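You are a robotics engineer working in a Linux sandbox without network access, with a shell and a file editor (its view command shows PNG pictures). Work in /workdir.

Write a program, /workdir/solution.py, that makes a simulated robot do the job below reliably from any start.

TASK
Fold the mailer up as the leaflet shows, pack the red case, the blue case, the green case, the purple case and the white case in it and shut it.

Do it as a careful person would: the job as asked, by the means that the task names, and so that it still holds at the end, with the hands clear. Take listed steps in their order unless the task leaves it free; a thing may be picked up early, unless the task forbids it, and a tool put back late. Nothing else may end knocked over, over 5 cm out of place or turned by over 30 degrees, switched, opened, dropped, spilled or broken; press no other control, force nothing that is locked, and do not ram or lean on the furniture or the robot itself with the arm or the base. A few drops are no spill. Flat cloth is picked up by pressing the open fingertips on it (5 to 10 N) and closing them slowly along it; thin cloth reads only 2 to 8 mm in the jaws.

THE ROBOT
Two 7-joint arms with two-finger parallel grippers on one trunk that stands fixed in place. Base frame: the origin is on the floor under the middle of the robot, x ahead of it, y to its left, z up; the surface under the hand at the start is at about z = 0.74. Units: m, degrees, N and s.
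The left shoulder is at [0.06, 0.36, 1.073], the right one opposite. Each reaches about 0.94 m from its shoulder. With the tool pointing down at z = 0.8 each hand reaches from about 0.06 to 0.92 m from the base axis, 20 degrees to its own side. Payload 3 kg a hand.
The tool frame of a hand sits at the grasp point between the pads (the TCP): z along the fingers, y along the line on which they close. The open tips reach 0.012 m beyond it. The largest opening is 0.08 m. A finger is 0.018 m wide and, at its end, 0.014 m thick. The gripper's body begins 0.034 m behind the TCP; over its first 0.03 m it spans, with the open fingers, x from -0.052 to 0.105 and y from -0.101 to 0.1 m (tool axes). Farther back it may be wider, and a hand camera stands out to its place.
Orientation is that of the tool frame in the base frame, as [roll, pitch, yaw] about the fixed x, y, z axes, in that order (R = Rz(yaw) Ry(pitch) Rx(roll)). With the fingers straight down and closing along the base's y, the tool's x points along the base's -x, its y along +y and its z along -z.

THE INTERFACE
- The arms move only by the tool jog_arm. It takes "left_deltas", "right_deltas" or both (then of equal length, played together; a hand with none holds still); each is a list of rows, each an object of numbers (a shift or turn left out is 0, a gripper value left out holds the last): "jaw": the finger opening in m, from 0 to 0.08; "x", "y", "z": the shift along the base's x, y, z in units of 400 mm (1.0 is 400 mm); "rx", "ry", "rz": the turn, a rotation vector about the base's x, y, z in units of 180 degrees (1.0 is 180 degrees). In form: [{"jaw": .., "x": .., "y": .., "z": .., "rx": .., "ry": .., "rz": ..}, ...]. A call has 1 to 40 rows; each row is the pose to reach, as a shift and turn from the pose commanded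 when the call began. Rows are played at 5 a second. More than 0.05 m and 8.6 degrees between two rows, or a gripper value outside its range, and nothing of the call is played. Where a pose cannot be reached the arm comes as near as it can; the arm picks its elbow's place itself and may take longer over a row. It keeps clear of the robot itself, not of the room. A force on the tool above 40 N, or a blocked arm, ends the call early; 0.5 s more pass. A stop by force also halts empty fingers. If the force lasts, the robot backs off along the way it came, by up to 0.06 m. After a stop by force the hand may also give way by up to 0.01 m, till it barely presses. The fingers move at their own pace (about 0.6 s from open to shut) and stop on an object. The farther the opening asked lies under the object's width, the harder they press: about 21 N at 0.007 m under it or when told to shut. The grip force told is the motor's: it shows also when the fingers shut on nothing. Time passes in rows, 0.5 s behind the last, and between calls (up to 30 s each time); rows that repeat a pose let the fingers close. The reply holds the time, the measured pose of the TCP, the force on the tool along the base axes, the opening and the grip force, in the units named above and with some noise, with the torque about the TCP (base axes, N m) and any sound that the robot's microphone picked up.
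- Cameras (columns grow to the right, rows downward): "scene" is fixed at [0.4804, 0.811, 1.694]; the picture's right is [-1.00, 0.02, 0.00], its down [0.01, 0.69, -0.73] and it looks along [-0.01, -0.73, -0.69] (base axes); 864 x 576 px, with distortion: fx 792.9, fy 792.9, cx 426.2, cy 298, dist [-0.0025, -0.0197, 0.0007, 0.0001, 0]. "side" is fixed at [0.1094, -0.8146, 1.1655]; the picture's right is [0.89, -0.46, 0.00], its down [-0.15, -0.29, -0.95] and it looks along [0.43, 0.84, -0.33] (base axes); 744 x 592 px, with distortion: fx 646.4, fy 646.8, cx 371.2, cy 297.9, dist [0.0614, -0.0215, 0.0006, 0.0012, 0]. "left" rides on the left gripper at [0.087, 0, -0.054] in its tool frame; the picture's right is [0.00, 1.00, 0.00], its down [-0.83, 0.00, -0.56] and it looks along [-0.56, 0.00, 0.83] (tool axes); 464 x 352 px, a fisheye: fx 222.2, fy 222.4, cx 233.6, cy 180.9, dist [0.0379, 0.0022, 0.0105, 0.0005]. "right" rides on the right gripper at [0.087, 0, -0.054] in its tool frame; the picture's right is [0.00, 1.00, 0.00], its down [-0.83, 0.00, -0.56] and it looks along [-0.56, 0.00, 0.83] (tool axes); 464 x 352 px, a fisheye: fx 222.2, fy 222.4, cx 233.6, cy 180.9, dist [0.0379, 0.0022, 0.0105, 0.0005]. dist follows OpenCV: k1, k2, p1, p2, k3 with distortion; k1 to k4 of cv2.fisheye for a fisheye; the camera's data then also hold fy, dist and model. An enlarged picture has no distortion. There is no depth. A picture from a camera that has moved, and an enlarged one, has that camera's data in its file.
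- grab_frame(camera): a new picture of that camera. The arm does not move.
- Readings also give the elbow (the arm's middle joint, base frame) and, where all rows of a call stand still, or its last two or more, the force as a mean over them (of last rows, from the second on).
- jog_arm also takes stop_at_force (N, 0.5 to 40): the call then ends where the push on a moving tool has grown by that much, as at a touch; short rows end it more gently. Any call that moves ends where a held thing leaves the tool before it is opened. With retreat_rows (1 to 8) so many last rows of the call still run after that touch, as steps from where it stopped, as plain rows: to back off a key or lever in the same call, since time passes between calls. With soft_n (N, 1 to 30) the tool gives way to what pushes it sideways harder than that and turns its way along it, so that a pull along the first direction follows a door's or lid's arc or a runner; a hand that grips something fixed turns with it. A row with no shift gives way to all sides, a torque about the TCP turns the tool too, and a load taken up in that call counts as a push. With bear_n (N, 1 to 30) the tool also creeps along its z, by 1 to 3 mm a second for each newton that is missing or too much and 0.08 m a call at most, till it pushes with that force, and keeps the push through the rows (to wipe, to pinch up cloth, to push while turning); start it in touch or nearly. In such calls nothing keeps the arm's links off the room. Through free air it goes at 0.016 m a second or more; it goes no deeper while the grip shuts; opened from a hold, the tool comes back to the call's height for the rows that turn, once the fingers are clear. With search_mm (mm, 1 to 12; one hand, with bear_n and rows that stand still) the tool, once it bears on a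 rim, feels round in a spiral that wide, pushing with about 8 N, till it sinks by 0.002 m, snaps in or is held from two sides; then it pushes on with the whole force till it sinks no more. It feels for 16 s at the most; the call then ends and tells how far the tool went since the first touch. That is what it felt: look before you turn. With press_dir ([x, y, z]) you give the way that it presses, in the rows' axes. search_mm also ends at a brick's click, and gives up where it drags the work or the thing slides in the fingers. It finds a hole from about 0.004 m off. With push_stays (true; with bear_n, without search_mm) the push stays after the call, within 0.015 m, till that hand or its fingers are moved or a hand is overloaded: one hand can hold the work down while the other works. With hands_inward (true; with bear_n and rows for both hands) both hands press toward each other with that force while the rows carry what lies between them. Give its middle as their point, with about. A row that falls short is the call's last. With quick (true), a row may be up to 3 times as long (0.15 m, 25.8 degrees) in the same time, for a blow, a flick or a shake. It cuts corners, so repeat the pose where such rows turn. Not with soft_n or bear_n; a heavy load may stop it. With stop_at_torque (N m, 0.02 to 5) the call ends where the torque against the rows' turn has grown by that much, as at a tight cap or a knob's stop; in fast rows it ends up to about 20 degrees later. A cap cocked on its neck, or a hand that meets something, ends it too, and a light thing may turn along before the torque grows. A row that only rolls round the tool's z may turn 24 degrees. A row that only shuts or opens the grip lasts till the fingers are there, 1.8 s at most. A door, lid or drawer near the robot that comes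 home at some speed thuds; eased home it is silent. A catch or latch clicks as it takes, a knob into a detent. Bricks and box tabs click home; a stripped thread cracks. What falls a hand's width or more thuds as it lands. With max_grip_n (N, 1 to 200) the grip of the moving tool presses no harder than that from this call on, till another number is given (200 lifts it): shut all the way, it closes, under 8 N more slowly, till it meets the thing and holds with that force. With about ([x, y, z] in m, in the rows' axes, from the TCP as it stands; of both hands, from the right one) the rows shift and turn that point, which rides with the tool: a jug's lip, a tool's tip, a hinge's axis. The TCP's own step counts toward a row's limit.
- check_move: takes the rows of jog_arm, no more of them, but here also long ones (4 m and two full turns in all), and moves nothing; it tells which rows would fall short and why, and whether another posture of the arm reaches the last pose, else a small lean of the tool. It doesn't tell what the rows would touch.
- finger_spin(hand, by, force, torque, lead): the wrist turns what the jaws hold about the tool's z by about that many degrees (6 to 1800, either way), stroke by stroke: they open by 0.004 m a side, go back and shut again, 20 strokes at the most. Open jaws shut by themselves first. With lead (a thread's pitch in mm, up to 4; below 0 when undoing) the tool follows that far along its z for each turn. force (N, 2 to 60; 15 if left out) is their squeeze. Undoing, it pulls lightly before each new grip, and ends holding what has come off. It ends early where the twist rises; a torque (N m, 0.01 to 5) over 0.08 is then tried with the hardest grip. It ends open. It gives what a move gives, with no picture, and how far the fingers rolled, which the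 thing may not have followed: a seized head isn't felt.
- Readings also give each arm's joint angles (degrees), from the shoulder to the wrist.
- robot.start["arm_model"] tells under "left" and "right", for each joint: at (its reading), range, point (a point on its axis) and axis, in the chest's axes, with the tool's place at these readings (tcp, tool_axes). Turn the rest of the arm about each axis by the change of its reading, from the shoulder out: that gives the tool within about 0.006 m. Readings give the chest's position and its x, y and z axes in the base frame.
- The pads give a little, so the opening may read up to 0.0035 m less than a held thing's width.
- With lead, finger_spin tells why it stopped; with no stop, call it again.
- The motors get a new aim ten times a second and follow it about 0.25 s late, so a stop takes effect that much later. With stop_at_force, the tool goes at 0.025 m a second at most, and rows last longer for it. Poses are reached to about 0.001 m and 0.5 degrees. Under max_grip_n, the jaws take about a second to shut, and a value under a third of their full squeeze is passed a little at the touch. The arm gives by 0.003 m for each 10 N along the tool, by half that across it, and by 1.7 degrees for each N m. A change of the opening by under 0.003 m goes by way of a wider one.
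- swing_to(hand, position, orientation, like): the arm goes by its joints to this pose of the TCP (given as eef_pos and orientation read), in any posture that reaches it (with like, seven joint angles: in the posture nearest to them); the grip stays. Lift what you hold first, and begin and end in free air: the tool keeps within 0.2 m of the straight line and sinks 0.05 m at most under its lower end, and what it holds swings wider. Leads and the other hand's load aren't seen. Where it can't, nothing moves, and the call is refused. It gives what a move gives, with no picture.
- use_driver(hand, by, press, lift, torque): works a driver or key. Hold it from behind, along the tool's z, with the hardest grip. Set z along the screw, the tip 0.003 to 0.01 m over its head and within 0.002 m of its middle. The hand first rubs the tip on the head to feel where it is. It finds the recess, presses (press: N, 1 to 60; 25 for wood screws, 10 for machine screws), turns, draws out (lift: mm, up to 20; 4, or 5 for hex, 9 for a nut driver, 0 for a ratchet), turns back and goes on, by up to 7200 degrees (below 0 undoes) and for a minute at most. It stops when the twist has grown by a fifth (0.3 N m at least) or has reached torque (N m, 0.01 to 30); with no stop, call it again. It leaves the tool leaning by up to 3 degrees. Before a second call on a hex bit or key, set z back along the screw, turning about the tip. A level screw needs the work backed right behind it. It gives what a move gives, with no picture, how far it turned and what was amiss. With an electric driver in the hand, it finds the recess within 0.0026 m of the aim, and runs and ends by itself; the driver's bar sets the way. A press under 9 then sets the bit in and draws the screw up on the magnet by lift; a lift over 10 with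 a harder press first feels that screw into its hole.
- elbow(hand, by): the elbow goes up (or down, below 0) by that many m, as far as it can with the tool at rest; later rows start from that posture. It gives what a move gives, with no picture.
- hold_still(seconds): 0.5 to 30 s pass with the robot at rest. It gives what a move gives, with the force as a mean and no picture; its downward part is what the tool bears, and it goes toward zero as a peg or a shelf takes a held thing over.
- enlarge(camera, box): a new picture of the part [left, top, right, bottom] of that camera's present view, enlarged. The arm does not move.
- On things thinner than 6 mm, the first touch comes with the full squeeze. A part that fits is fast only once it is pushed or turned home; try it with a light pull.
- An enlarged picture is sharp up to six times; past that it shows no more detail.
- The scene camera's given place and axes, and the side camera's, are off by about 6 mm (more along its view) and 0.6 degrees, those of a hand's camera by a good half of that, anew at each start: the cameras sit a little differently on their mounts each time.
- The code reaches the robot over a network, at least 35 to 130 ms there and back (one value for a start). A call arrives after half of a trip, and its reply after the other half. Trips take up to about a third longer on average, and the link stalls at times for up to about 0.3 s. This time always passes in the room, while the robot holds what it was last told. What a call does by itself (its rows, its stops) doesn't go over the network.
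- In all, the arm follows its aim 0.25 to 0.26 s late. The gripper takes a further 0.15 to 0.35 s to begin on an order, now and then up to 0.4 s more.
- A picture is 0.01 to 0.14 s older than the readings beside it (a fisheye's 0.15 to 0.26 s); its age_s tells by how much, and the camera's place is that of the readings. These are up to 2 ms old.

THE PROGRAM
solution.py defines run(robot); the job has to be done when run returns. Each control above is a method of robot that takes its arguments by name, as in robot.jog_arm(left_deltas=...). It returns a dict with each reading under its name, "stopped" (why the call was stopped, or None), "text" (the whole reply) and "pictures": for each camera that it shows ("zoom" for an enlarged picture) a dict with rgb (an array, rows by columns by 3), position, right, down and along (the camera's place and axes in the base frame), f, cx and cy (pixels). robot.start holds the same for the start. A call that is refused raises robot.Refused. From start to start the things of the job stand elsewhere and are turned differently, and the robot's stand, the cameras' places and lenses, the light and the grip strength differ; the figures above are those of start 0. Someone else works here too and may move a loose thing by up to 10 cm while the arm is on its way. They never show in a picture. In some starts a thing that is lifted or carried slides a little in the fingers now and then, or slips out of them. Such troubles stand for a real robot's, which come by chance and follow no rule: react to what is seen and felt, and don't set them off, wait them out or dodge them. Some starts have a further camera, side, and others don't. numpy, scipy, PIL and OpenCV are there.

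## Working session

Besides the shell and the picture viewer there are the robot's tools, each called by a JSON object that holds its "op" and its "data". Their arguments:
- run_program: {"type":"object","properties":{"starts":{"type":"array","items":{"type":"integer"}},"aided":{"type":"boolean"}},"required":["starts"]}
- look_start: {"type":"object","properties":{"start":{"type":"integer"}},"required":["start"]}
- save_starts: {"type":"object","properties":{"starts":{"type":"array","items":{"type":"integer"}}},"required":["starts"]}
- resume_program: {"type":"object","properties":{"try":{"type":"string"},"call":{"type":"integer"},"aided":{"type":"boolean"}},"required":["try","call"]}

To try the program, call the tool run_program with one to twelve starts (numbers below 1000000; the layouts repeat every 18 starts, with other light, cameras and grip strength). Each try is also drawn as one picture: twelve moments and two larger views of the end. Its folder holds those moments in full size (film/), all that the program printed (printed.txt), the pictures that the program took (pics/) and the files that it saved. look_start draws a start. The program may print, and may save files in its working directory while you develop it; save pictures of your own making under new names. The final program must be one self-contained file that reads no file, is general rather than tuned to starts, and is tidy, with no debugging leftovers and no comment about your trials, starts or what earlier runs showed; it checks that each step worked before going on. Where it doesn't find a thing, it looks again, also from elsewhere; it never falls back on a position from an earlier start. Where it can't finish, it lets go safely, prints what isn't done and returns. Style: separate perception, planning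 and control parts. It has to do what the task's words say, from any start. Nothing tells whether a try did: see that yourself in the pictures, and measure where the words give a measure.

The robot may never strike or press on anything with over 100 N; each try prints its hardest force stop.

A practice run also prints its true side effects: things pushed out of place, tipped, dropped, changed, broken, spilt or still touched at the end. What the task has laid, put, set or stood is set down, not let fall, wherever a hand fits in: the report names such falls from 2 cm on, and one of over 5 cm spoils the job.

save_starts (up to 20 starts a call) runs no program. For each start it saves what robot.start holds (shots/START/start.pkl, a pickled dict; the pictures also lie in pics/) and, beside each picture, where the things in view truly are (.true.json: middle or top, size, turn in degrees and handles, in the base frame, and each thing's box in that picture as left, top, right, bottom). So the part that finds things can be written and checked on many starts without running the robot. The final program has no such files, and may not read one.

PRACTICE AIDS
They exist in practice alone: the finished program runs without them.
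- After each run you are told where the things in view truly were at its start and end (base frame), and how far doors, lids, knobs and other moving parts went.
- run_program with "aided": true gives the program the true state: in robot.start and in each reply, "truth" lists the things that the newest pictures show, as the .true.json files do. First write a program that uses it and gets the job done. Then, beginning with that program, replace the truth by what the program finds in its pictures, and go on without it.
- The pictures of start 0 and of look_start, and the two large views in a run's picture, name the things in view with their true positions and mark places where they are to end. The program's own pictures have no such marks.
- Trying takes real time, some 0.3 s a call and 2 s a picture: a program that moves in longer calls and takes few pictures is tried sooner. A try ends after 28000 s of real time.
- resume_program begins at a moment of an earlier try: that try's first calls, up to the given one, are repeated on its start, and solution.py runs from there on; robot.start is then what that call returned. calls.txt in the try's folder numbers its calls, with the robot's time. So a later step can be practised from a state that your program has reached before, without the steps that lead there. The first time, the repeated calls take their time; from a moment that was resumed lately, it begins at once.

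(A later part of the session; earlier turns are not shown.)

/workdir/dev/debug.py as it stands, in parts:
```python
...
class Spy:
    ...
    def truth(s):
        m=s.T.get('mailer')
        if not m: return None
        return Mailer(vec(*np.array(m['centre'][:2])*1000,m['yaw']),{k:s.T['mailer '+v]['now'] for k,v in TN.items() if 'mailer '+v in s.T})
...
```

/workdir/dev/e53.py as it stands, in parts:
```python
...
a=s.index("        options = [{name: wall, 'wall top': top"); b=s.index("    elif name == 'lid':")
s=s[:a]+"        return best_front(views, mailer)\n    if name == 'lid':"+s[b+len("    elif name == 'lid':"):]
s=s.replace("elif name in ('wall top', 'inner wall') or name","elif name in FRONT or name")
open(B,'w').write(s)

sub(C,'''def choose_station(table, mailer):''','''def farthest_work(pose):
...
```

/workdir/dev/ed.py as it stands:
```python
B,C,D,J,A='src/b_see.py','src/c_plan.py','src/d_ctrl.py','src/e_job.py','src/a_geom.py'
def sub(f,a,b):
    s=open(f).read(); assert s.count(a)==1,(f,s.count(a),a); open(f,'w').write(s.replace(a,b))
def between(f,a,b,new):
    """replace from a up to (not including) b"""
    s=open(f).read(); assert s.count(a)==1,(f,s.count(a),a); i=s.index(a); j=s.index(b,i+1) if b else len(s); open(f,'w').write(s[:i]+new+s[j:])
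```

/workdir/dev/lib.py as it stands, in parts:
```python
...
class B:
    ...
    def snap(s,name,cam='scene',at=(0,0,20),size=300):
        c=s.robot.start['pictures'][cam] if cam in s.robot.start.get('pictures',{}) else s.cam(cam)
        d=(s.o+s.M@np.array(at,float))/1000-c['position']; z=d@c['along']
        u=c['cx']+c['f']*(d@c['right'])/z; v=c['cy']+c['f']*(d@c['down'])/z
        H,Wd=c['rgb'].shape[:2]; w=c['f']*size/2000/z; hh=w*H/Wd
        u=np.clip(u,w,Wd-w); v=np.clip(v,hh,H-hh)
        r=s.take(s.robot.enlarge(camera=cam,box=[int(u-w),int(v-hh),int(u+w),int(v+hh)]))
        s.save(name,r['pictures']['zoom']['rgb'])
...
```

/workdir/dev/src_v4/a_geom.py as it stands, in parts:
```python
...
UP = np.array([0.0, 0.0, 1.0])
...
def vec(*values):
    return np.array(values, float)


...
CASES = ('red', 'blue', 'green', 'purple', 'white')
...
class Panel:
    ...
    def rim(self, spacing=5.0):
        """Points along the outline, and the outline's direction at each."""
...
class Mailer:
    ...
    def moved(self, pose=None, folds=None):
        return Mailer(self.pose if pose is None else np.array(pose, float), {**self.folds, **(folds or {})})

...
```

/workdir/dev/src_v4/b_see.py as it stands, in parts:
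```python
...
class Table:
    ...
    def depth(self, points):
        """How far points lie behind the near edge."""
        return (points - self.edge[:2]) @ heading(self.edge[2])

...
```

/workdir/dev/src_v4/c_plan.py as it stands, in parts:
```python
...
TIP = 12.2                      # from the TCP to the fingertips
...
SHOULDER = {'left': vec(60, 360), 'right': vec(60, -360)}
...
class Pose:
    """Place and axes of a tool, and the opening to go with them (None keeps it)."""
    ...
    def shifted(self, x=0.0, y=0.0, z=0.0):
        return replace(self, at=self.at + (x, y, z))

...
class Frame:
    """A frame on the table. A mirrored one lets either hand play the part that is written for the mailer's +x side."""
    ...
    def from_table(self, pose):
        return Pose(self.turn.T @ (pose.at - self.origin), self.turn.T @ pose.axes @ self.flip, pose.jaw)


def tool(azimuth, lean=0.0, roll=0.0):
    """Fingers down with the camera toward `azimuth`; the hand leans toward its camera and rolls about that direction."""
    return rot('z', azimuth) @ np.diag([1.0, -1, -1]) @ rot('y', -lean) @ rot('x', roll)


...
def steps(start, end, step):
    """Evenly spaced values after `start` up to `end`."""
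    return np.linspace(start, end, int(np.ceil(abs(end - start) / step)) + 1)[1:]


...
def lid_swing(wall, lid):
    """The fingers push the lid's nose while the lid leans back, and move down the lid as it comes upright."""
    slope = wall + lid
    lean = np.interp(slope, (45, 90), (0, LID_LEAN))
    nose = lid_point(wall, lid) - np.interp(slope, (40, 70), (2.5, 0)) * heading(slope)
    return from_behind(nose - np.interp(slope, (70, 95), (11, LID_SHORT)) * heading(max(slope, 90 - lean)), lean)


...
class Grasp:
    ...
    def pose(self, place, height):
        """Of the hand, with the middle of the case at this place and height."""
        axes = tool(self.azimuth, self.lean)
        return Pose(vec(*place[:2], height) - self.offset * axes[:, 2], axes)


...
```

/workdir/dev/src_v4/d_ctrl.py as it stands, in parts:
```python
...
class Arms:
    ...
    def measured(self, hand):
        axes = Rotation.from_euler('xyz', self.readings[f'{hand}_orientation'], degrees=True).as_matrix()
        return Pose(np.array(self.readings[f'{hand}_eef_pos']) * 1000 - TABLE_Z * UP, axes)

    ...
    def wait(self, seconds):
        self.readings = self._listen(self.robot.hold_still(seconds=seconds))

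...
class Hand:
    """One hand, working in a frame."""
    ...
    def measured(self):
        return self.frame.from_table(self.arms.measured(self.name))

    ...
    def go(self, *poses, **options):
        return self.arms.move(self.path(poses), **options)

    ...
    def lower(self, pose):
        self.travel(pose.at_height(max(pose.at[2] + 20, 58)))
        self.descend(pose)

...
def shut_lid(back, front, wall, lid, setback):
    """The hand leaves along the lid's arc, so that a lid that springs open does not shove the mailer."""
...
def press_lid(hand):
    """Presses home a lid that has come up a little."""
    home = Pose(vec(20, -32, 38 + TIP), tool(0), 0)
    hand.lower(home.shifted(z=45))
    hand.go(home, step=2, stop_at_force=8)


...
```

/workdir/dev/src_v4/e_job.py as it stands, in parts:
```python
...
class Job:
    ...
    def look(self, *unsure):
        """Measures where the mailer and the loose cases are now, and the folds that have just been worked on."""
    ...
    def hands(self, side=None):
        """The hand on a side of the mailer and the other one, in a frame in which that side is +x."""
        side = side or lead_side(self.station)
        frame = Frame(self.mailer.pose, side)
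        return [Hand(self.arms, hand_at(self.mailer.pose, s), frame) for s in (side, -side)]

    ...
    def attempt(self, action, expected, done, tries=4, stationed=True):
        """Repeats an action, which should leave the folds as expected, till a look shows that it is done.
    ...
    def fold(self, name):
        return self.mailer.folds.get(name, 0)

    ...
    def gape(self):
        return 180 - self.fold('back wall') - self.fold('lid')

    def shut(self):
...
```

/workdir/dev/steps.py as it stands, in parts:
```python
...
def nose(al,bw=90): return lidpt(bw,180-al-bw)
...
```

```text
truly, at the start (base frame, m): mailer middle [0.562, 0.04, 0.741], turned -105.0 degrees; red case middle [0.412, 0.189, 0.753], turned -14.0 degrees; mailer inside top [0.564, 0.04, 0.743], turned -105.0 degrees; blue case middle [0.744, 0.205, 0.753], turned -24.0 degrees; green case middle [0.631, 0.214, 0.753], turned -130.0 degrees; purple case middle [0.65, -0.189, 0.753], turned 41.0 degrees; white case middle [0.568, -0.203, 0.753], turned -154.0 degrees; wooden cloth tray middle [0.564, -0.37, 0.76], turned -90.0 degrees; mailer right lid wing middle [0.678, -0.099, 0.741], turned to 0.0 degrees (shut 90.0, open 0.0); mailer right back ear middle [0.605, -0.09, 0.741], turned to 0.0 degrees (shut 90.0, open 0.0); mailer left front ear middle [0.518, 0.171, 0.741], turned to 0.0 degrees (shut 90.0, open 0.0); claw ring pattern middle [0.561, 0.437, 0.766], turned -99.0 degrees; mailer right side middle [0.533, -0.071, 0.741], turned to 0.0 degrees (shut 90.0, open 0.0); mailer left side middle [0.591, 0.152, 0.741], turned to 0.0 degrees (shut 90.0, open 0.0); claw ring pattern middle [0.561, 0.479, 0.766], turned -87.0 degrees; mailer inner wall middle [0.447,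 0.07, 0.741], turned to -0.0 degrees (shut 90.0, open 0.0)
truly, at the end (base frame, m): mailer middle [0.447, 0.003, 0.741], turned -88.0 degrees; red case middle [0.425, 0.047, 0.756], turned 3.0 degrees; mailer inside top [0.449, 0.003, 0.743], turned -88.0 degrees; blue case middle [0.473, 0.049, 0.756], turned 4.0 degrees; green case middle [0.475, -0.044, 0.756], turned -178.0 degrees; purple case middle [0.431, -0.046, 0.756], turned -88.0 degrees; white case middle [0.452, 0.002, 0.756], turned -177.0 degrees; wooden cloth tray middle [0.564, -0.37, 0.76], turned -90.0 degrees; claw ring pattern middle [0.561, 0.437, 0.766], turned -99.0 degrees; claw ring pattern middle [0.561, 0.479, 0.766], turned -87.0 degrees; mailer left lid wing middle [0.449, 0.094, 0.764], turned to 93.1 degrees (shut 90.0, open 0.0); mailer left side middle [0.443, 0.099, 0.76], turned to 90.8 degrees (shut 90.0, open 0.0); casting flask middle [0.734, 0.43, 0.816], turned 90.0 degrees; mailer right lid wing middle [0.456, -0.088, 0.764], turned to 94.6 degrees (shut 90.0, open 0.0); mailer right side middle [0.451, -0.094, 0.76], turned to 90.4 degrees (shut 90.0, open 0.0); mailer left back ear middle [0.497, 0.08, 0.76], turned to 89.2 degrees (shut 90.0, open 0.0)
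truly, parts that move: mailer right lid wing turns from 90 (shut) to 0 (open) degrees: 0 at the start, 0 to 160.3 on the way, 94.6 at the end; mailer right back ear turns from 90 (shut) to 0 (open) degrees: 0 at the start, -68.3 to 161.9 on the way, 89.2 at the end; mailer left front ear turns from 90 (shut) to 0 (open) degrees: 0 at the start, -66.3 to 150.1 on the way, 89.5 at the end; mailer right side turns from 90 (shut) to 0 (open) degrees: 0 at the start, 0 to 157.1 on the way, 90.4 at the end; mailer left side turns from 90 (shut) to 0 (open) degrees: 0 at the start, 0 to 156.5 on the way, 90.8 at the end; mailer inner wall turns from 90 (shut) to 0 (open) degrees: -0 at the start, -0 to 109.6 on the way, 98.8 at the end; mailer left back ear turns from 90 (shut) to 0 (open) degrees: 0 at the start, -66.3 to 151.3 on the way, 89.2 at the end; mailer front wall turns from 90 (shut) to 0 (open) degrees: -0 at the start, -0 to 91.4 on the way, 89.3 at the end
The mailer is folded, packed and shut.

start 146: the program ran to its end; ended at 879 s after 384 calls; force stops 0; side effects: none; picture: runs/117_start146/film.png
truly, at the start (base frame, m): mailer middle [0.475, 0.051, 0.741], turned -59.0 degrees; red case middle [0.431, 0.257, 0.753], turned 66.0 degrees; mailer inside top [0.477, 0.052, 0.743], turned -59.0 degrees; blue case middle [0.532, 0.301, 0.753], turned 43.0 degrees; green case middle [0.66, 0.266, 0.753], turned 142.0 degrees; purple case middle [0.492, -0.165, 0.753], turned 76.0 degrees; white case middle [0.705, -0.128, 0.753], turned -162.0 degrees; casting flask middle [0.734, 0.48, 0.816], turned 90.0 degrees; claw ring pattern middle [0.561, 0.487, 0.766], turned -99.0 degrees; mailer left lid wing middle [0.548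, 0.217, 0.741], turned to 0.0 degrees (shut 90.0, open 0.0); wooden cloth tray middle [0.564, -0.32, 0.76], turned -90.0 degrees; mailer right front ear middle [0.469, -0.087, 0.741], turned to 0.0 degrees (shut 90.0, open 0.0); mailer right side middle [0.535, -0.048, 0.741], turned to 0.0 degrees (shut 90.0, open 0.0); claw ring pattern middle [0.561, 0.529, 0.766], turned -87.0 degrees; mailer lid flap middle [0.657, 0.159, 0.741], turned to 0.0 degrees (shut 90.0, open 0.0); mailer left back ear middle [0.48, 0.188, 0.741], turned to 0.0 degrees (shut 90.0, open 0.0)
truly, at the end (base frame, m): mailer middle [0.448, 0.053, 0.741], turned -86.0 degrees; red case middle [0.424, 0.098, 0.756], turned 95.0 degrees; mailer inside top [0.449, 0.053, 0.743], turned -86.0 degrees; blue case middle [0.468, 0.101, 0.756], turned 5.0 degrees; green case middle [0.476, 0.009, 0.756], turned 94.0 degrees; purple case middle [0.431, 0.005, 0.756], turned 94.0 degrees; white case middle [0.452, 0.053, 0.756], turned -177.0 degrees; wooden cloth tray middle [0.564, -0.32, 0.76], turned -90.0 degrees; mailer left lid wing middle [0.445, 0.144, 0.77], turned to 95.7 degrees (shut 90.0, open 0.0); mailer left side middle [0.44, 0.149, 0.76], turned to 91.8 degrees (shut 90.0, open 0.0); mailer left back ear middle [0.495, 0.132, 0.759], turned to 89.3 degrees (shut 90.0, open 0.0); claw ring pattern middle [0.561, 0.487, 0.766], turned -99.0 degrees; mailer left front ear middle [0.389, 0.122, 0.759], turned to 89.5 degrees (shut 90.0, open 0.0); mailer lid middle [0.456, 0.054, 0.783], turned to 89.7 degrees (shut 90.0, open 0.0); claw ring pattern middle [0.561, 0.529, 0.766], turned -87.0 degrees; casting flask middle [0.734, 0.48, 0.816], turned 90.0 degrees
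truly, parts that move: mailer left lid wing turns from 90 (shut) to 0 (open) degrees: 0 at the start, 0 to 160.4 on the way, 95.7 at the end; mailer right front ear turns from 90 (shut) to 0 (open) degrees: 0 at the start, -67.6 to 154.1 on the way, 89.5 at the end; mailer right side turns from 90 (shut) to 0 (open) degrees: 0 at the start, 0 to 156.9 on the way, 91.8 at the end; mailer lid flap turns from 90 (shut) to 0 (open) degrees: 0 at the start, 0 to 128.6 on the way, 87.5 at the end; mailer left back ear turns from 90 (shut) to 0 (open) degrees: 0 at the start, -71 to 153.1 on the way, 89.3 at the end; mailer lid turns from 90 (shut) to 0 (open) degrees: -0 at the start, -1.3 to 92.4 on the way, 89.7 at the end; mailer back wall turns from 90 (shut) to 0 (open) degrees: -0 at the start, -5.9 to 91.2 on the way, 85.2 at the end; mailer right lid wing turns from 90 (shut) to 0 (open) degrees: 0 at the start, 0 to 159.1 on the way, 94.8 at the end
The mailer is folded, packed and shut.

start 151: the program ran to its end; ended at 849 s after 380 calls; force stops 0; side effects: none; picture: runs/117_start151/film.png
truly, at the start (base frame, m): mailer middle [0.642, 0.082, 0.741], turned -83.0 degrees; red case middle [0.599, 0.284, 0.753], turned -169.0 degrees; mailer inside top [0.643, 0.082, 0.743], turned -83.0 degrees; blue case middle [0.789, 0.306, 0.753], turned 107.0 degrees; green case middle [0.861, 0.273, 0.753], turned 75.0 degrees; purple case middle [0.737, -0.12, 0.753], turned -52.0 degrees; white case middle [0.659, -0.121, 0.753], turned -176.0 degrees; mailer right front ear middle [0.58, -0.041, 0.741], turned to 0.0 degrees (shut 90.0, open 0.0); mailer left front ear middle [0.553, 0.187, 0.741], turned to 0.0 degrees (shut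 90.0, open 0.0); mailer right side middle [0.655, -0.032, 0.741], turned to 0.0 degrees (shut 90.0, open 0.0); mailer left side middle [0.628, 0.197, 0.741], turned to 0.0 degrees (shut 90.0, open 0.0); mailer inner wall middle [0.524, 0.068, 0.741], turned to -0.0 degrees (shut 90.0, open 0.0); mailer wall top middle [0.545, 0.071, 0.741], turned to -0.0 degrees (shut 90.0, open 0.0); mailer front wall middle [0.567, 0.073, 0.741], turned to -0.0 degrees (shut 90.0, open 0.0); mailer right back ear middle [0.729, -0.023, 0.741], turned to 0.0 degrees (shut 90.0, open 0.0); wooden cloth tray middle [0.714, -0.27, 0.76], turned -90.0 degrees
truly, at the end (base frame, m): mailer middle [0.579, 0.084, 0.741], turned -89.0 degrees; red case middle [0.605, 0.131, 0.756], turned -178.0 degrees; mailer inside top [0.58, 0.084, 0.743], turned -89.0 degrees; blue case middle [0.562, 0.129, 0.756], turned 92.0 degrees; green case middle [0.608, 0.038, 0.756], turned -179.0 degrees; purple case middle [0.563, 0.037, 0.756], turned -89.0 degrees; white case middle [0.584, 0.083, 0.756], turned -178.0 degrees; mailer left lid wing middle [0.582, 0.175, 0.765], turned to 94.2 degrees (shut 90.0, open 0.0); mailer left side middle [0.576, 0.18, 0.76], turned to 90.1 degrees (shut 90.0, open 0.0); mailer left front ear middle [0.524, 0.156, 0.76], turned to 89.5 degrees (shut 90.0, open 0.0); mailer left back ear middle [0.63, 0.16, 0.76], turned to 89.2 degrees (shut 90.0, open 0.0); mailer wall top middle [0.525, 0.082, 0.779], turned to 80.3 degrees (shut 90.0, open 0.0); mailer lid middle [0.586, 0.084, 0.779], turned to 93.9 degrees (shut 90.0, open 0.0); mailer lid flap middle [0.534, 0.083, 0.765], turned to 85.0 degrees (shut 90.0, open 0.0); mailer inner wall middle [0.529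, 0.083, 0.762], turned to 98.5 degrees (shut 90.0, open 0.0); mailer front wall middle [0.522, 0.082, 0.76], turned to 89.3 degrees (shut 90.0, open 0.0)
truly, parts that move: mailer right front ear turns from 90 (shut) to 0 (open) degrees: 0 at the start, -54.5 to 149.4 on the way, 89.5 at the end; mailer left front ear turns from 90 (shut) to 0 (open) degrees: 0 at the start, -57 to 149.7 on the way, 89.5 at the end; mailer right side turns from 90 (shut) to 0 (open) degrees: 0 at the start, 0 to 152.9 on the way, 90.1 at the end; mailer left side turns from 90 (shut) to 0 (open) degrees: 0 at the start, -0.1 to 153.7 on the way, 90.1 at the end; mailer inner wall turns from 90 (shut) to 0 (open) degrees: -0 at the start, -0.2 to 109.2 on the way, 98.5 at the end; mailer wall top turns from 90 (shut) to 0 (open) degrees: -0 at the start, -0.5 to 98.6 on the way, 80.3 at the end; mailer front wall turns from 90 (shut) to 0 (open) degrees: -0 at the start, -0 to 91.6 on the way, 89.3 at the end; mailer right back ear turns from 90 (shut) to 0 (open) degrees: 0 at the start, -54.5 to 152.5 on the way, 89.2 at the end
The mailer is folded, packed and shut.
```

View /workdir/runs/117_start146/film.png

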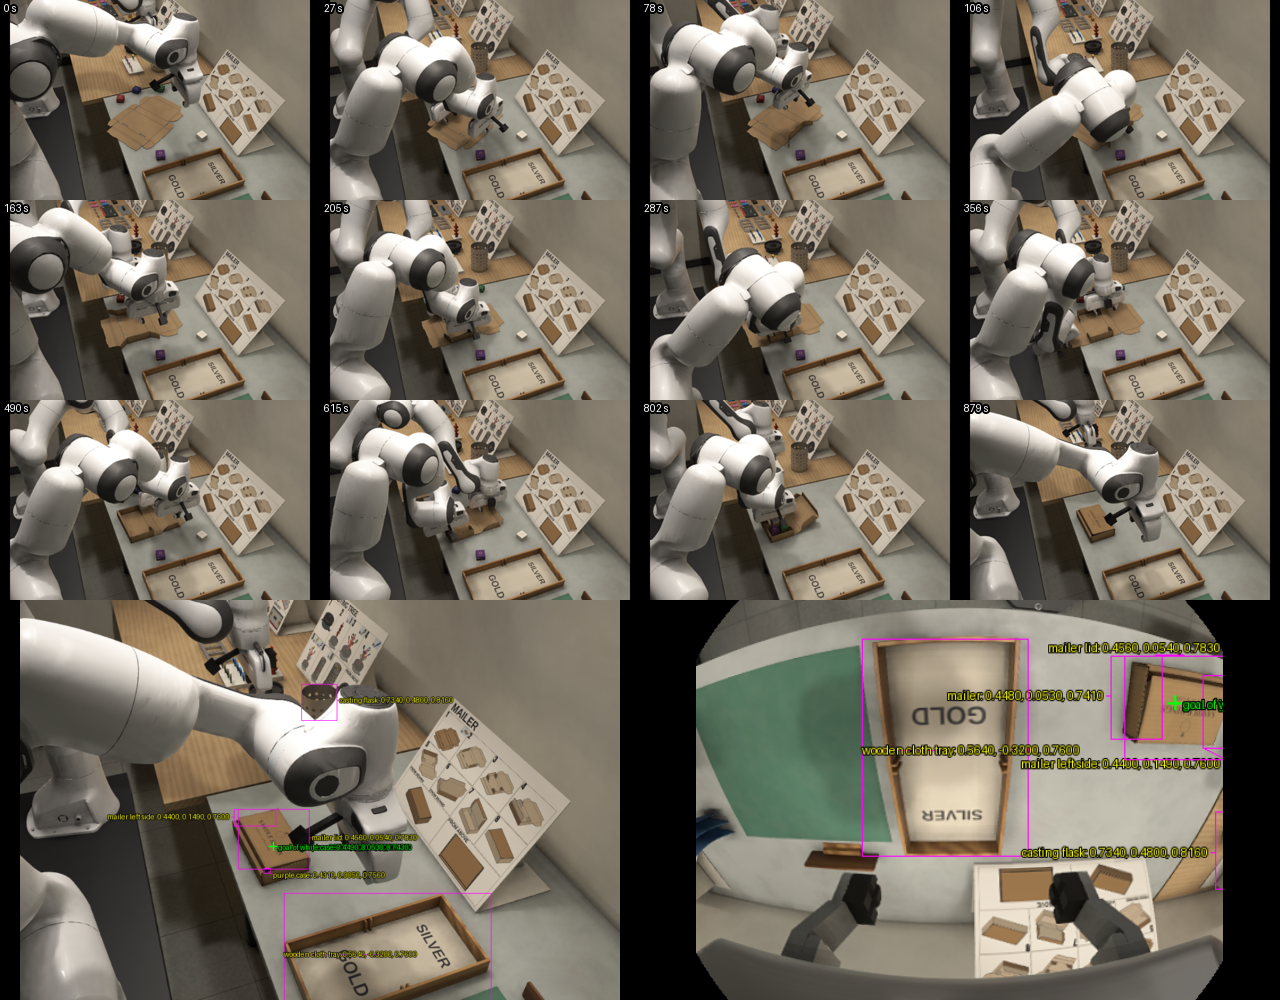

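```bash
cd /workdir; ls runs/117_start146 runs/117_start146/film; ls runs/117_start146/pics | tail -6; tail -32 runs/117_start146/calls.txt; grep -h "TRUE" runs/0[89]*/log.txt runs/1*/log.txt | grep -o "bw=8[0-9] l=[0-9]* f=[0-9]*" | sort | uniq -c; grep -n "def lid_press" -A14 src/c_plan.py;  grep -n "def lid_swing" -A14 src/c_plan.py
```

```text
runs/117_start146:
calls.txt
film
film.png
pics
printed.txt
solution.py

runs/117_start146/film:
00_0s.png
01_27s.png
02_78s.png
03_106s.png
04_163s.png
05_205s.png
06_287s.png
07_356s.png
08_490s.png
09_615s.png
10_802s.png
11_879s.png
406_right.json
406_right.png
431_left.json
431_left.png
432_right.json
432_right.png
353 805.4 s jog_arm
354 806.8 s jog_arm
355 809.2 s jog_arm
356 809.4 s grab_frame
357 809.5 s grab_frame
358 815.5 s jog_arm
359 817.2 s jog_arm
360 819.2 s jog_arm
361 823.0 s jog_arm
362 824.6 s jog_arm
363 829.9 s jog_arm
364 834.3 s jog_arm
365 835.5 s jog_arm
366 837.5 s jog_arm
367 841.8 s jog_arm
368 843.2 s jog_arm
369 844.6 s jog_arm
370 846.1 s jog_arm
371 847.5 s jog_arm
372 848.9 s jog_arm
373 850.5 s jog_arm
374 851.9 s jog_arm
375 853.3 s jog_arm
376 854.8 s jog_arm
377 860.4 s hold_still
378 863.4 s jog_arm
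379 867.6 s jog_arm
380 872.1 s jog_arm
381 872.2 s grab_frame
382 872.3 s grab_frame
383 874.2 s swing_to
384 878.7 s jog_arm
      5 bw=86 l=94 f=85
      6 bw=86 l=95 f=84
      1 bw=86 l=96 f=82
     10 bw=86 l=96 f=83
      3 bw=86 l=96 f=84
      1 bw=86 l=97 f=82
220:def lid_press(gape):
221-    """The fingertips roll on the lid, which stands `gape` degrees open, from their front edge to their back edge."""
222-    rolled = gape < LID_LEAN
223-    return from_behind(lid_point(90, 90 - gape, LID_SHORT + FINGER_WIDTH * rolled), LID_LEAN, 1 if rolled else -1)
224-
225-
226-def flap_push(gape, flap, distance):
227-    """The fingers hold the flap folded by `flap`, at that distance from its hinge."""
228-    way = 180 - gape + flap
229-    hinge = lid_point(90, 90 - gape) + CARD / 2 * (heading(way - 90) - heading(90 - gape))
230-    return from_front(hinge + distance * heading(way), 25)
231-
232-
233-# ---- Room on the table ----
234-
212:def lid_swing(wall, lid):
213-    """The fingers push the lid's nose while the lid leans back, and move down the lid as it comes upright."""
214-    slope = wall + lid
215-    lean = np.interp(slope, (45, 90), (0, LID_LEAN))
216-    nose = lid_point(wall, lid) - np.interp(slope, (40, 70), (2.5, 0)) * heading(slope)
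217-    return from_behind(nose - np.interp(slope, (70, 95), (11, LID_SHORT)) * heading(max(slope, 90 - lean)), lean)
218-
219-
220-def lid_press(gape):
221-    """The fingertips roll on the lid, which stands `gape` degrees open, from their front edge to their back edge."""
222-    rolled = gape < LID_LEAN
223-    return from_behind(lid_point(90, 90 - gape, LID_SHORT + FINGER_WIDTH * rolled), LID_LEAN, 1 if rolled else -1)
224-
225-
226-def flap_push(gape, flap, distance):
```

```bash
cd /workdir; python3 - <<'E'
import cv2,glob,numpy as np
rows=[]
for r in ('146','145'):
    fs=sorted(glob.glob(f'runs/117_start{r}/pics/*.png'))[-2:]
    rows.append(np.hstack([cv2.resize(cv2.imread(f),None,fx=1.5,fy=1.5,interpolation=cv2.INTER_CUBIC) for f in fs]))
cv2.imwrite('/tmp/a.png',np.vstack(rows))
E
sed -n '/#### 8/,$p' runs/113_start133/log.txt | cut -c1-190; sed -n 186,212p src/c_plan.py
```

```text
#### 8 shutting the lid (call 249, 807 s)
250 812s _cross<travel |l 299,38.3,200.7 F1,-0,0 j79.9/0 |r -1,-85.8,58.2 F0,-0,-0 j80.3/0 | 
251 814s descend<lower |r 0,-84.8,34.2 F1,-0,0 j80.3/0 | 
252 816s stop_front<shut_lid |r 1,-68.7,34.6 F0,-0,-0 j80.3/0 |  M-0.7,4.3,-91 t0
253 820s _cross<travel |l 0,206.4,70.9 F-0,-0,-0 j0.0/22 | 
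254 822s descend<lower |l -0,206.7,51.1 F0,1,1 j0.0/21 | 
255 827s swing_lid_over<shut_lid |l -0,59.8,105.3 F0,1,0 j0.0/22 | bw=91 l=8 M-0.7,1.0,-91 t2
256 831s swing_lid_over<shut_lid |l 0,18.1,75.5 F0,3,1 j0.0/22 |r y-74.0 F3 | l=60 M-0.7,-1.0,-91 t0
257 832s steer<tuck_flap |l -0,16.8,73.2 F0,2,2 j0.0/22 |r y-74.0 F3 | l=64
258 835s tuck_flap<shut_lid |r -0,-89.2,82.5 F1,0,0 j80.3/0 | 
259 839s tuck_flap<shut_lid |l y17.4 F3 |r 1,-54.5,71.1 F0,-3,-0 j80.3/0 | f=108
260 840s tuck_flap<shut_lid |l 0,19.4,71.5 F1,4,3 j0.0/21 |r -0,-49.8,65.4 F-0,-3,-0 j80.2/0 | l=66 f=115
261 842s tuck_flap<shut_lid |l 0,19.0,69.0 F2,3,4 j0.0/21 |r 1,-51.2,61.6 F-0,-3,-1 j80.3/0 | l=71 f=113
262 844s tuck_flap<shut_lid |l -0,18.2,66.9 F2,3,4 j0.0/21 |r 0,-52.7,58.5 F-1,-4,-0 j80.3/0 | l=74
263 845s tuck_flap<shut_lid |l 0,17.6,64.9 F2,3,5 j0.0/22 |r 0,-54.0,55.5 F0,-4,-1 j80.3/0 | l=77 f=108
264 846s tuck_flap<shut_lid |l -1,16.7,62.2 F1,3,4 j0.0/21 |r 0,-56.7,54.8 F0,-4,-0 j80.3/0 | l=81 f=95
265 848s shut_lid<shut |r 0,-99.0,47.9 F-0,0,-0 j80.3/0 | bw=89 l=83
266 849s steer<press_home |l 0,12.7,59.7 F2,0,3 j0.0/21 | bw=86 l=88 f=89
267 851s steer<press_home |l -1,12.5,57.2 F2,1,3 j0.0/21 | l=91 be-=93 M-1.7,-3.0,-91 t0
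268 852s steer<press_home |l -1,11.7,54.6 F1,0,3 j0.0/21 | l=94 f=86
269 858s wait<press_home | 
270 861s shut_lid<shut |l 0,118.2,110.2 F0,-1,1 j0.0/21 | be-=90
271 862s _cross<travel |l -1,119.9,161.1 F-1,-1,0 j0.0/21 |  left hand OOR: row 2 (row 2: the arm is stretched; short by 0.011 m and 0.0 degrees)
272 864s _cross<travel |l -1,119.6,180.7 F-0,-0,0 j0.0/21 |  left hand OOR: row 2 (row 2: the arm is stretched; short by 0.021 m and 0.0 degrees)
273 864s _cross<travel |l -3,118.6,189.1 F0,1,0 j0.0/22 |  left hand OOR: row 1 (row 1: the arm is stretched; short by 0.018 m and 0.0 degrees)
274 865s _cross<travel |l -3,117.4,198.9 F0,0,-1 j0.0/21 |  left hand OOR: row 1 (row 1: the arm is stretched; short by 0.012 m and 0.0 degrees)
275 866s _cross<travel |l -2,116.8,205.0 F0,0,0 j0.0/22 |  left hand OOR: row 1 (row 1: the arm is stretched; short by 0.029 m and 0.0 degrees)
276 870s _cross<travel |l -130,40.4,170.3 F-0,-1,0 j80.2/0 | 
277 874s _cross<travel |r 130,45.2,170.2 F1,1,-0 j80.3/0 | 
  FIT 2v matched 0.99 cpu 0.7 err [ 1.8  1.  -0.2] w+=104/94 w-=103/94 f=76/85 bw=87/86 l=92/94
#### 9 taking the hands clear (call 279, 874 s)
280 879s _cross<travel |l -212,-86.2,300.5 F-0,-0,0 j80.2/0 |r 387,-72.9,300.2 F0,-0,0 j80.3/0 | 
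#### END 280 879 s
  TRUE clicks 2 fw=89 wt=80 iw=98 bw=86 l=94 f=85 s+=90 fe+=90 be+=89 w+=94 s-=90 fe-=90 be-=90 w-=94 | r[-47.  27.  16.]t0 b[-48. -16.  16.]t0 g[46. 29. 16.]t0 p[ 44. -16.  16.]t0 w[-0.  6.
def nose_lift(wall):
    """The far pad behind the lid's nose, raising the back wall from the flat."""
    slope = wall + min(13, wall)
    y, z = lid_point(wall, slope - wall) - 2.5 * np.clip((80 - wall) / 50, 0, 1) * heading(slope)
    return far_pad((LEAD_X, y, z - 11), np.interp(wall, (3, 15), (-10, 0)), 80)


LID_LEAN, LID_SHORT = 35.0, 41.0        # how the hand that shuts the lid leans back, and how far from the nose it presses
TUCK_GAPE = 25.0                        # how far open the lid stands while the flap is bent under


def from_behind(point, lean, corner=-1):
    """The front (-1) or back (1) edge of the shut fingertips on a point (y, z) in the middle of the mailer."""
    return fingertip((0, *point), tool(90, lean), (corner * FINGER_WIDTH / 2, 0), 0)


def from_front(point, lean):
    """The inner edges of the open fingertips on a point (y, z), to both sides of the middle of the mailer."""
    return fingertip((0, *point), tool(-90, lean), (-FINGER_WIDTH / 2, 0), 80)


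def front_stop(y):
    """Fingers against the front wall, with the gripper's body clear of the flap's arc."""
    return from_front((-57.9 + y, 32), 45)


def lid_swing(wall, lid):
```

View /tmp/a.png

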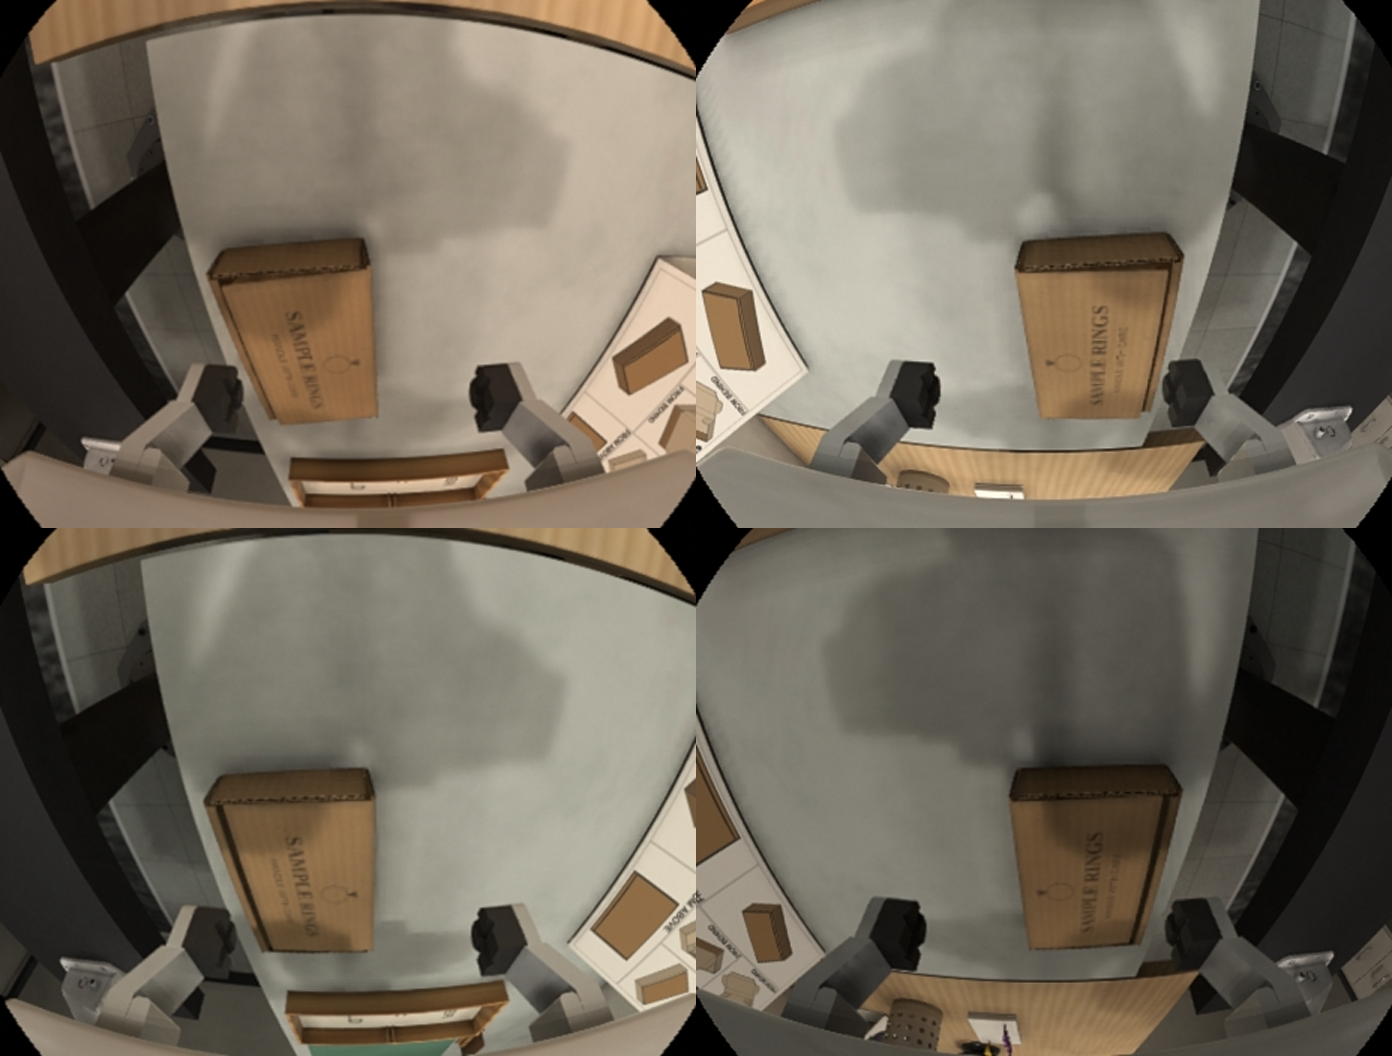

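```bash
cd /workdir; cat > dev/x_probe146.py <<'E'

def run(robot):
    global SPY
    SPY=Spy(robot,376); SPY.job=job=Job(SPY)
    for c in 'scene','side','left','right':
        with suppress(robot.Refused): SPY.grab_frame(camera=c)
    job.mailer=m=SPY.truth(); job.station=m.pose
    def dump():
        for c in 'scene','left','right': SPY.grab_frame(camera=c)
        m=SPY.truth()
        for n,t in SPY.T.items():
            if 'mailer' in n or 'case' in n: log('   ',n,Frame(m.pose).from_table(Pose(np.array(t.get('centre',[0,0,0]))*1000-740*UP,np.eye(3))).at.round(1),t.get('now'),t.get('tilt'))
    job.arms.wait(1); dump(); SPY.snap('a','scene',size=260); SPY.snap('b','side',size=260)
    for h in SHOULDER: log(h,Hand(job.arms,h,Frame(m.pose)).measured.at,Hand(job.arms,h,Frame(m.pose)).force)
E
./mk dev 9 dev/x_probe146.py
```

```text
(no output)
```

{"op": "resume_program", "data": {"try": "117_start146", "call": 376, "aided": true}}

```text
start 146: the program ran to its end; ended at 858 s after 12 calls; force stops 0; side effects: parcel lid is still touched; picture: runs/118_start146/film.png
truly, at the start (base frame, m): mailer middle [0.475, 0.051, 0.741], turned -59.0 degrees; red case middle [0.431, 0.257, 0.753], turned 66.0 degrees; mailer inside top [0.477, 0.052, 0.743], turned -59.0 degrees; blue case middle [0.532, 0.301, 0.753], turned 43.0 degrees; green case middle [0.66, 0.266, 0.753], turned 142.0 degrees; purple case middle [0.492, -0.165, 0.753], turned 76.0 degrees; white case middle [0.705, -0.128, 0.753], turned -162.0 degrees; casting flask middle [0.734, 0.48, 0.816], turned 90.0 degrees; claw ring pattern middle [0.561, 0.487, 0.766], turned -99.0 degrees; mailer left lid wing middle [0.548, 0.217, 0.741], turned to 0.0 degrees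 (shut 90.0, open 0.0); wooden cloth tray middle [0.564, -0.32, 0.76], turned -90.0 degrees; mailer right front ear middle [0.469, -0.087, 0.741], turned to 0.0 degrees (shut 90.0, open 0.0); mailer right side middle [0.535, -0.048, 0.741], turned to 0.0 degrees (shut 90.0, open 0.0); claw ring pattern middle [0.561, 0.529, 0.766], turned -87.0 degrees; mailer lid flap middle [0.657, 0.159, 0.741], turned to 0.0 degrees (shut 90.0, open 0.0); mailer left back ear middle [0.48, 0.188, 0.741], turned to 0.0 degrees (shut 90.0, open 0.0)
truly, at the end (base frame, m): mailer middle [0.448, 0.053, 0.741], turned -86.0 degrees; mailer lid middle [0.455, 0.053, 0.779], turned to 92.3 degrees (shut 90.0, open 0.0); mailer wall top middle [0.395, 0.049, 0.779], turned to 80.3 degrees (shut 90.0, open 0.0); mailer front wall middle [0.391, 0.048, 0.76], turned to 89.3 degrees (shut 90.0, open 0.0); mailer inner wall middle [0.398, 0.049, 0.762], turned to 98.5 degrees (shut 90.0, open 0.0); mailer back wall middle [0.505, 0.057, 0.76], turned to 87.5 degrees (shut 90.0, open 0.0); mailer lid flap middle [0.403, 0.049, 0.764], turned to 87.0 degrees (shut 90.0, open 0.0); mailer left front ear middle [0.389, 0.122, 0.759], turned to 89.5 degrees (shut 90.0, open 0.0); mailer left lid wing middle [0.445, 0.143, 0.765], turned to 95.7 degrees (shut 90.0, open 0.0); mailer right lid wing middle [0.459, -0.038, 0.765], turned to 94.8 degrees (shut 90.0, open 0.0); mailer left side middle [0.441, 0.148, 0.76], turned to 91.8 degrees (shut 90.0, open 0.0); mailer right side middle [0.455, -0.043, 0.76], turned to 91.8 degrees (shut 90.0, open 0.0); wooden cloth tray middle [0.564, -0.32, 0.76], turned -90.0 degrees; mailer leaflet middle [0.896, -0.07, 0.873], turned -91.0 degrees;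 claw ring pattern middle [0.561, 0.487, 0.766], turned -99.0 degrees
truly, parts that move: mailer left lid wing turns from 90 (shut) to 0 (open) degrees: 0 at the start, 0 to 160.4 on the way, 95.7 at the end; mailer right front ear turns from 90 (shut) to 0 (open) degrees: 0 at the start, -67.6 to 154.1 on the way, 89.5 at the end; mailer right side turns from 90 (shut) to 0 (open) degrees: 0 at the start, 0 to 156.9 on the way, 91.8 at the end; mailer lid flap turns from 90 (shut) to 0 (open) degrees: 0 at the start, 0 to 128.6 on the way, 87 at the end; mailer left back ear turns from 90 (shut) to 0 (open) degrees: 0 at the start, -71 to 153.1 on the way, 95.5 at the end; mailer lid turns from 90 (shut) to 0 (open) degrees: -0 at the start, -1.3 to 92.3 on the way, 92.3 at the end; mailer back wall turns from 90 (shut) to 0 (open) degrees: -0 at the start, -5.9 to 91.2 on the way, 87.5 at the end; mailer right lid wing turns from 90 (shut) to 0 (open) degrees: 0 at the start, 0 to 159.1 on the way, 94.8 at the end
```

```bash
cd /workdir; cp dev/final_v4.py solution.py; cat runs/118_start146/log.txt | cut -c1-200; ls runs/118_start146
```

```text
381 857s wait |l y14.1 F3 | fw=89 wt=80 iw=98 bw=88 l=92 f=87 s+=92 fe+=90 be+=97 w+=95 s-=92 fe-=90 w-=96 M0.0,0.0,-86 t0
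    mailer [0. 0. 1.] None 0
    red case [-45.5 -19.9  16. ] None 0
    mailer inside [  21.6 -450.6 -740. ] None None
    blue case [-45.4  24.2  16. ] None 0
    green case [46.9 25.8 16. ] None 0
    purple case [ 46.7 -20.3  16. ] None 0
    white case [ 1.3  4.9 16. ] None 0
    mailer lid [ 0.5  7.  39. ] 92.3 None
    mailer wall top [  0.3 -53.1  39. ] 80.3 None
    mailer front wall [  1.  -57.2  20. ] 89.3 None
    mailer inner wall [  0.5 -50.2  22. ] 98.5 None
    mailer back wall [-0.  57.1 20. ] 87.5 None
    mailer lid flap [  0.9 -45.2  25. ] 87.0 None
    mailer left front ear [-71.9 -54.1  19. ] 89.5 None
    mailer right front ear [ 74.5 -52.3  19. ] 89.5 None
    mailer right back ear [74.7 50.9 19. ] 96.9 None
    mailer left lid wing [-90.    3.3  25. ] 95.7 None
    mailer right lid wing [91.5  4.6 25. ] 94.8 None
    mailer left side [-95.3  -0.4  20. ] 91.8 None
    mailer right side [96.3  0.3 20. ] 91.8 None
    mailer leaflet [154.  438.3 133. ] None 0
left [ 0.1 14.1 55.2] [0.9 1.2 2.5]
right [  0.5 -97.8  46.9] [-0.1 -0.3 -0.2]
calls.txt
film
film.png
log.txt
pics
printed.txt
s_386.png
s_388.png
solution.py
```

```bash
cd /workdir; grep -n "def sides_free" -A4 src/c_plan.py; grep -h "FIT.* l=" runs/0[89]*/log.txt runs/1*/log.txt | grep -o "bw=[0-9/]* l=[0-9/]*" | sort | uniq -c | tr '\n' ';'
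cat > dev/e55.py <<'E'
exec(open('dev/ed.py').read())
between(J,"    def shut(self):","        if len(self.packed) < len(CASES)",'''    def shut(self):
        """The lid may spring back a little once its flap is in, so it always gets a last press near its nose."""
        pressed = False

        def action():
            nonlocal pressed
            lead, helper = self.hands()
            if pressed := self.gape() < 18:
                press_lid(lead)
            else:
                shut_lid(lead, helper, self.fold('back wall'), self.fold('lid'), max(0, 80 - self.table.depth(self.mailer.pose[:2])))

        self.attempt(action, {'back wall': 90, 'lid': 90}, lambda: pressed and self.gape() < 7, 7)
''')
between(D,"def press_lid(hand):","def lower_case",'''def press_lid(hand):
    """Presses the lid down near its nose, till that lies just under the rim."""
    home = Pose(vec(20, -32, 36.5 + TIP), tool(0), 0)
    hand.lower(home.shifted(z=45))
    hand.go(home, home, step=2, stop_at_force=8)
    hand.arms.wait(4)


''')
E
python3 dev/e55.py
cat > dev/x_146.py <<'E'

_restore=restore
def restore(job,S):
    global FIRST
    _restore(job,S); FIRST=8; job.arms.mounts={h:np.zeros(6) for h in SHOULDER}; job.arms.greys={}
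    for c in 'scene','left','right': SPY.grab_frame(camera=c)
    job.mailer=m=SPY.truth(); job.packed={n:vec(0,0) for n in CASES}
    job.arms.wait(5); back=Hand(job.arms,'left',job.hands()[0].frame)
    back.go(*map(lid_press, steps(10, 80, 7)), lid_swing(50, 35).shifted(y=15), exact=False)
    job.mailer=job.mailer.moved(folds={'back wall':90,'lid':90}); job.look('back wall','lid')
_w=Job.withdraw
def _wd(self):
    _w(self); self.arms.wait(30); SPY.grab_frame(camera='scene'); self.arms.wait(30)
Job.withdraw=_wd
E
./mk dev 9 115_start110 5 dev/x_146.py
```

```text
292:def sides_free(mailer):
293-    """Whether neither the lid nor the front stands in the way of a hand that takes a side wall."""
294-    wall, lid, *front = (mailer.folds.get(name, 0) for name in ('back wall', 'lid', *FRONT))
295-    return wall + lid < 45 and front_point(*front, 37)[1] < 58
296-
      1 bw=56/52 l=45/50;      1 bw=57/52 l=44/50;      1 bw=57/52 l=45/50;      1 bw=58/52 l=44/50;      1 bw=59/52 l=43/50;      1 bw=59/52 l=43/52;      1 bw=85/86 l=95/96;      1 bw=86/86 l=93/94;      1 bw=86/86 l=94/94;      2 bw=86/86 l=94/95;      2 bw=86/86 l=94/96;      1 bw=86/86 l=94/97;      2 bw=87/86 l=92/94;      2 bw=87/86 l=92/95;      1 bw=87/86 l=93/94;      1 bw=87/86 l=93/95;      5 bw=87/86 l=93/96;      2 bw=87/86 l=94/96;      1 bw=88/86 l=91/95;      1 bw=89/86 l=91/96;      1 bw=90/86 l=91/96;      2 bw=91/86 l=90/96;resume /workdir/runs/115_start110 call 210
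```

{"op": "resume_program", "data": {"try": "117_start146", "call": 376, "aided": true}}

```text
start 146: the program ran to its end; ended at 916 s after 23 calls; force stops 0; side effects: none; picture: runs/119_start146/film.png
truly, at the start (base frame, m): mailer middle [0.475, 0.051, 0.741], turned -59.0 degrees; red case middle [0.431, 0.257, 0.753], turned 66.0 degrees; mailer inside top [0.477, 0.052, 0.743], turned -59.0 degrees; blue case middle [0.532, 0.301, 0.753], turned 43.0 degrees; green case middle [0.66, 0.266, 0.753], turned 142.0 degrees; purple case middle [0.492, -0.165, 0.753], turned 76.0 degrees; white case middle [0.705, -0.128, 0.753], turned -162.0 degrees; casting flask middle [0.734, 0.48, 0.816], turned 90.0 degrees; claw ring pattern middle [0.561, 0.487, 0.766], turned -99.0 degrees; mailer left lid wing middle [0.548, 0.217, 0.741], turned to 0.0 degrees (shut 90.0, open 0.0); wooden cloth tray middle [0.564, -0.32, 0.76], turned -90.0 degrees; mailer right front ear middle [0.469, -0.087, 0.741], turned to 0.0 degrees (shut 90.0, open 0.0); mailer right side middle [0.535, -0.048, 0.741], turned to 0.0 degrees (shut 90.0, open 0.0); claw ring pattern middle [0.561, 0.529, 0.766], turned -87.0 degrees; mailer lid flap middle [0.657, 0.159, 0.741], turned to 0.0 degrees (shut 90.0, open 0.0); mailer left back ear middle [0.48, 0.188, 0.741], turned to 0.0 degrees (shut 90.0, open 0.0)
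truly, at the end (base frame, m): mailer middle [0.448, 0.053, 0.741], turned -86.0 degrees; mailer inside top [0.45, 0.053, 0.743], turned -86.0 degrees; mailer back wall middle [0.506, 0.057, 0.76], turned to 86.3 degrees (shut 90.0, open 0.0); mailer lid middle [0.456, 0.053, 0.776], turned to 96.2 degrees (shut 90.0, open 0.0); mailer left lid wing middle [0.447, 0.144, 0.763], turned to 94.8 degrees (shut 90.0, open 0.0); mailer left side middle [0.441, 0.148, 0.76], turned to 91.8 degrees (shut 90.0, open 0.0); mailer right side middle [0.456, -0.043, 0.76], turned to 91.8 degrees (shut 90.0, open 0.0); mailer wall top middle [0.395, 0.049, 0.779], turned to 80.3 degrees (shut 90.0, open 0.0); wooden cloth tray middle [0.564, -0.32, 0.76], turned -90.0 degrees; mailer lid flap middle [0.403, 0.049, 0.76], turned to 82.9 degrees (shut 90.0, open 0.0); mailer inner wall middle [0.399, 0.049, 0.762], turned to 98.5 degrees (shut 90.0, open 0.0); mailer front wall middle [0.392, 0.048, 0.76], turned to 89.3 degrees (shut 90.0, open 0.0); mailer leaflet middle [0.896, -0.07, 0.873], turned -91.0 degrees; casting flask middle [0.734, 0.48, 0.816], turned 90.0 degrees
truly, parts that move: mailer left lid wing turns from 90 (shut) to 0 (open) degrees: 0 at the start, 0 to 95.7 on the way, 94.8 at the end; mailer right front ear turns from 90 (shut) to 0 (open) degrees: 0 at the start, 0 to 0 on the way, 0 at the end; mailer right side turns from 90 (shut) to 0 (open) degrees: 0 at the start, 0 to 91.8 on the way, 91.8 at the end; mailer lid flap turns from 90 (shut) to 0 (open) degrees: 0 at the start, 0 to 87.6 on the way, 82.9 at the end; mailer left back ear turns from 90 (shut) to 0 (open) degrees: 0 at the start, 0 to 0 on the way, 0 at the end; mailer lid turns from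 90 (shut) to 0 (open) degrees: 92.3 at the start, 89.5 to 96.4 on the way, 96.2 at the end; mailer wall top turns from 90 (shut) to 0 (open) degrees: 80.3 at the start, 80.3 to 80.3 on the way, 80.3 at the end; mailer front wall turns from 90 (shut) to 0 (open) degrees: 89.3 at the start, 89.3 to 89.3 on the way, 89.3 at the end
FAILED the mailer could not be made out
```

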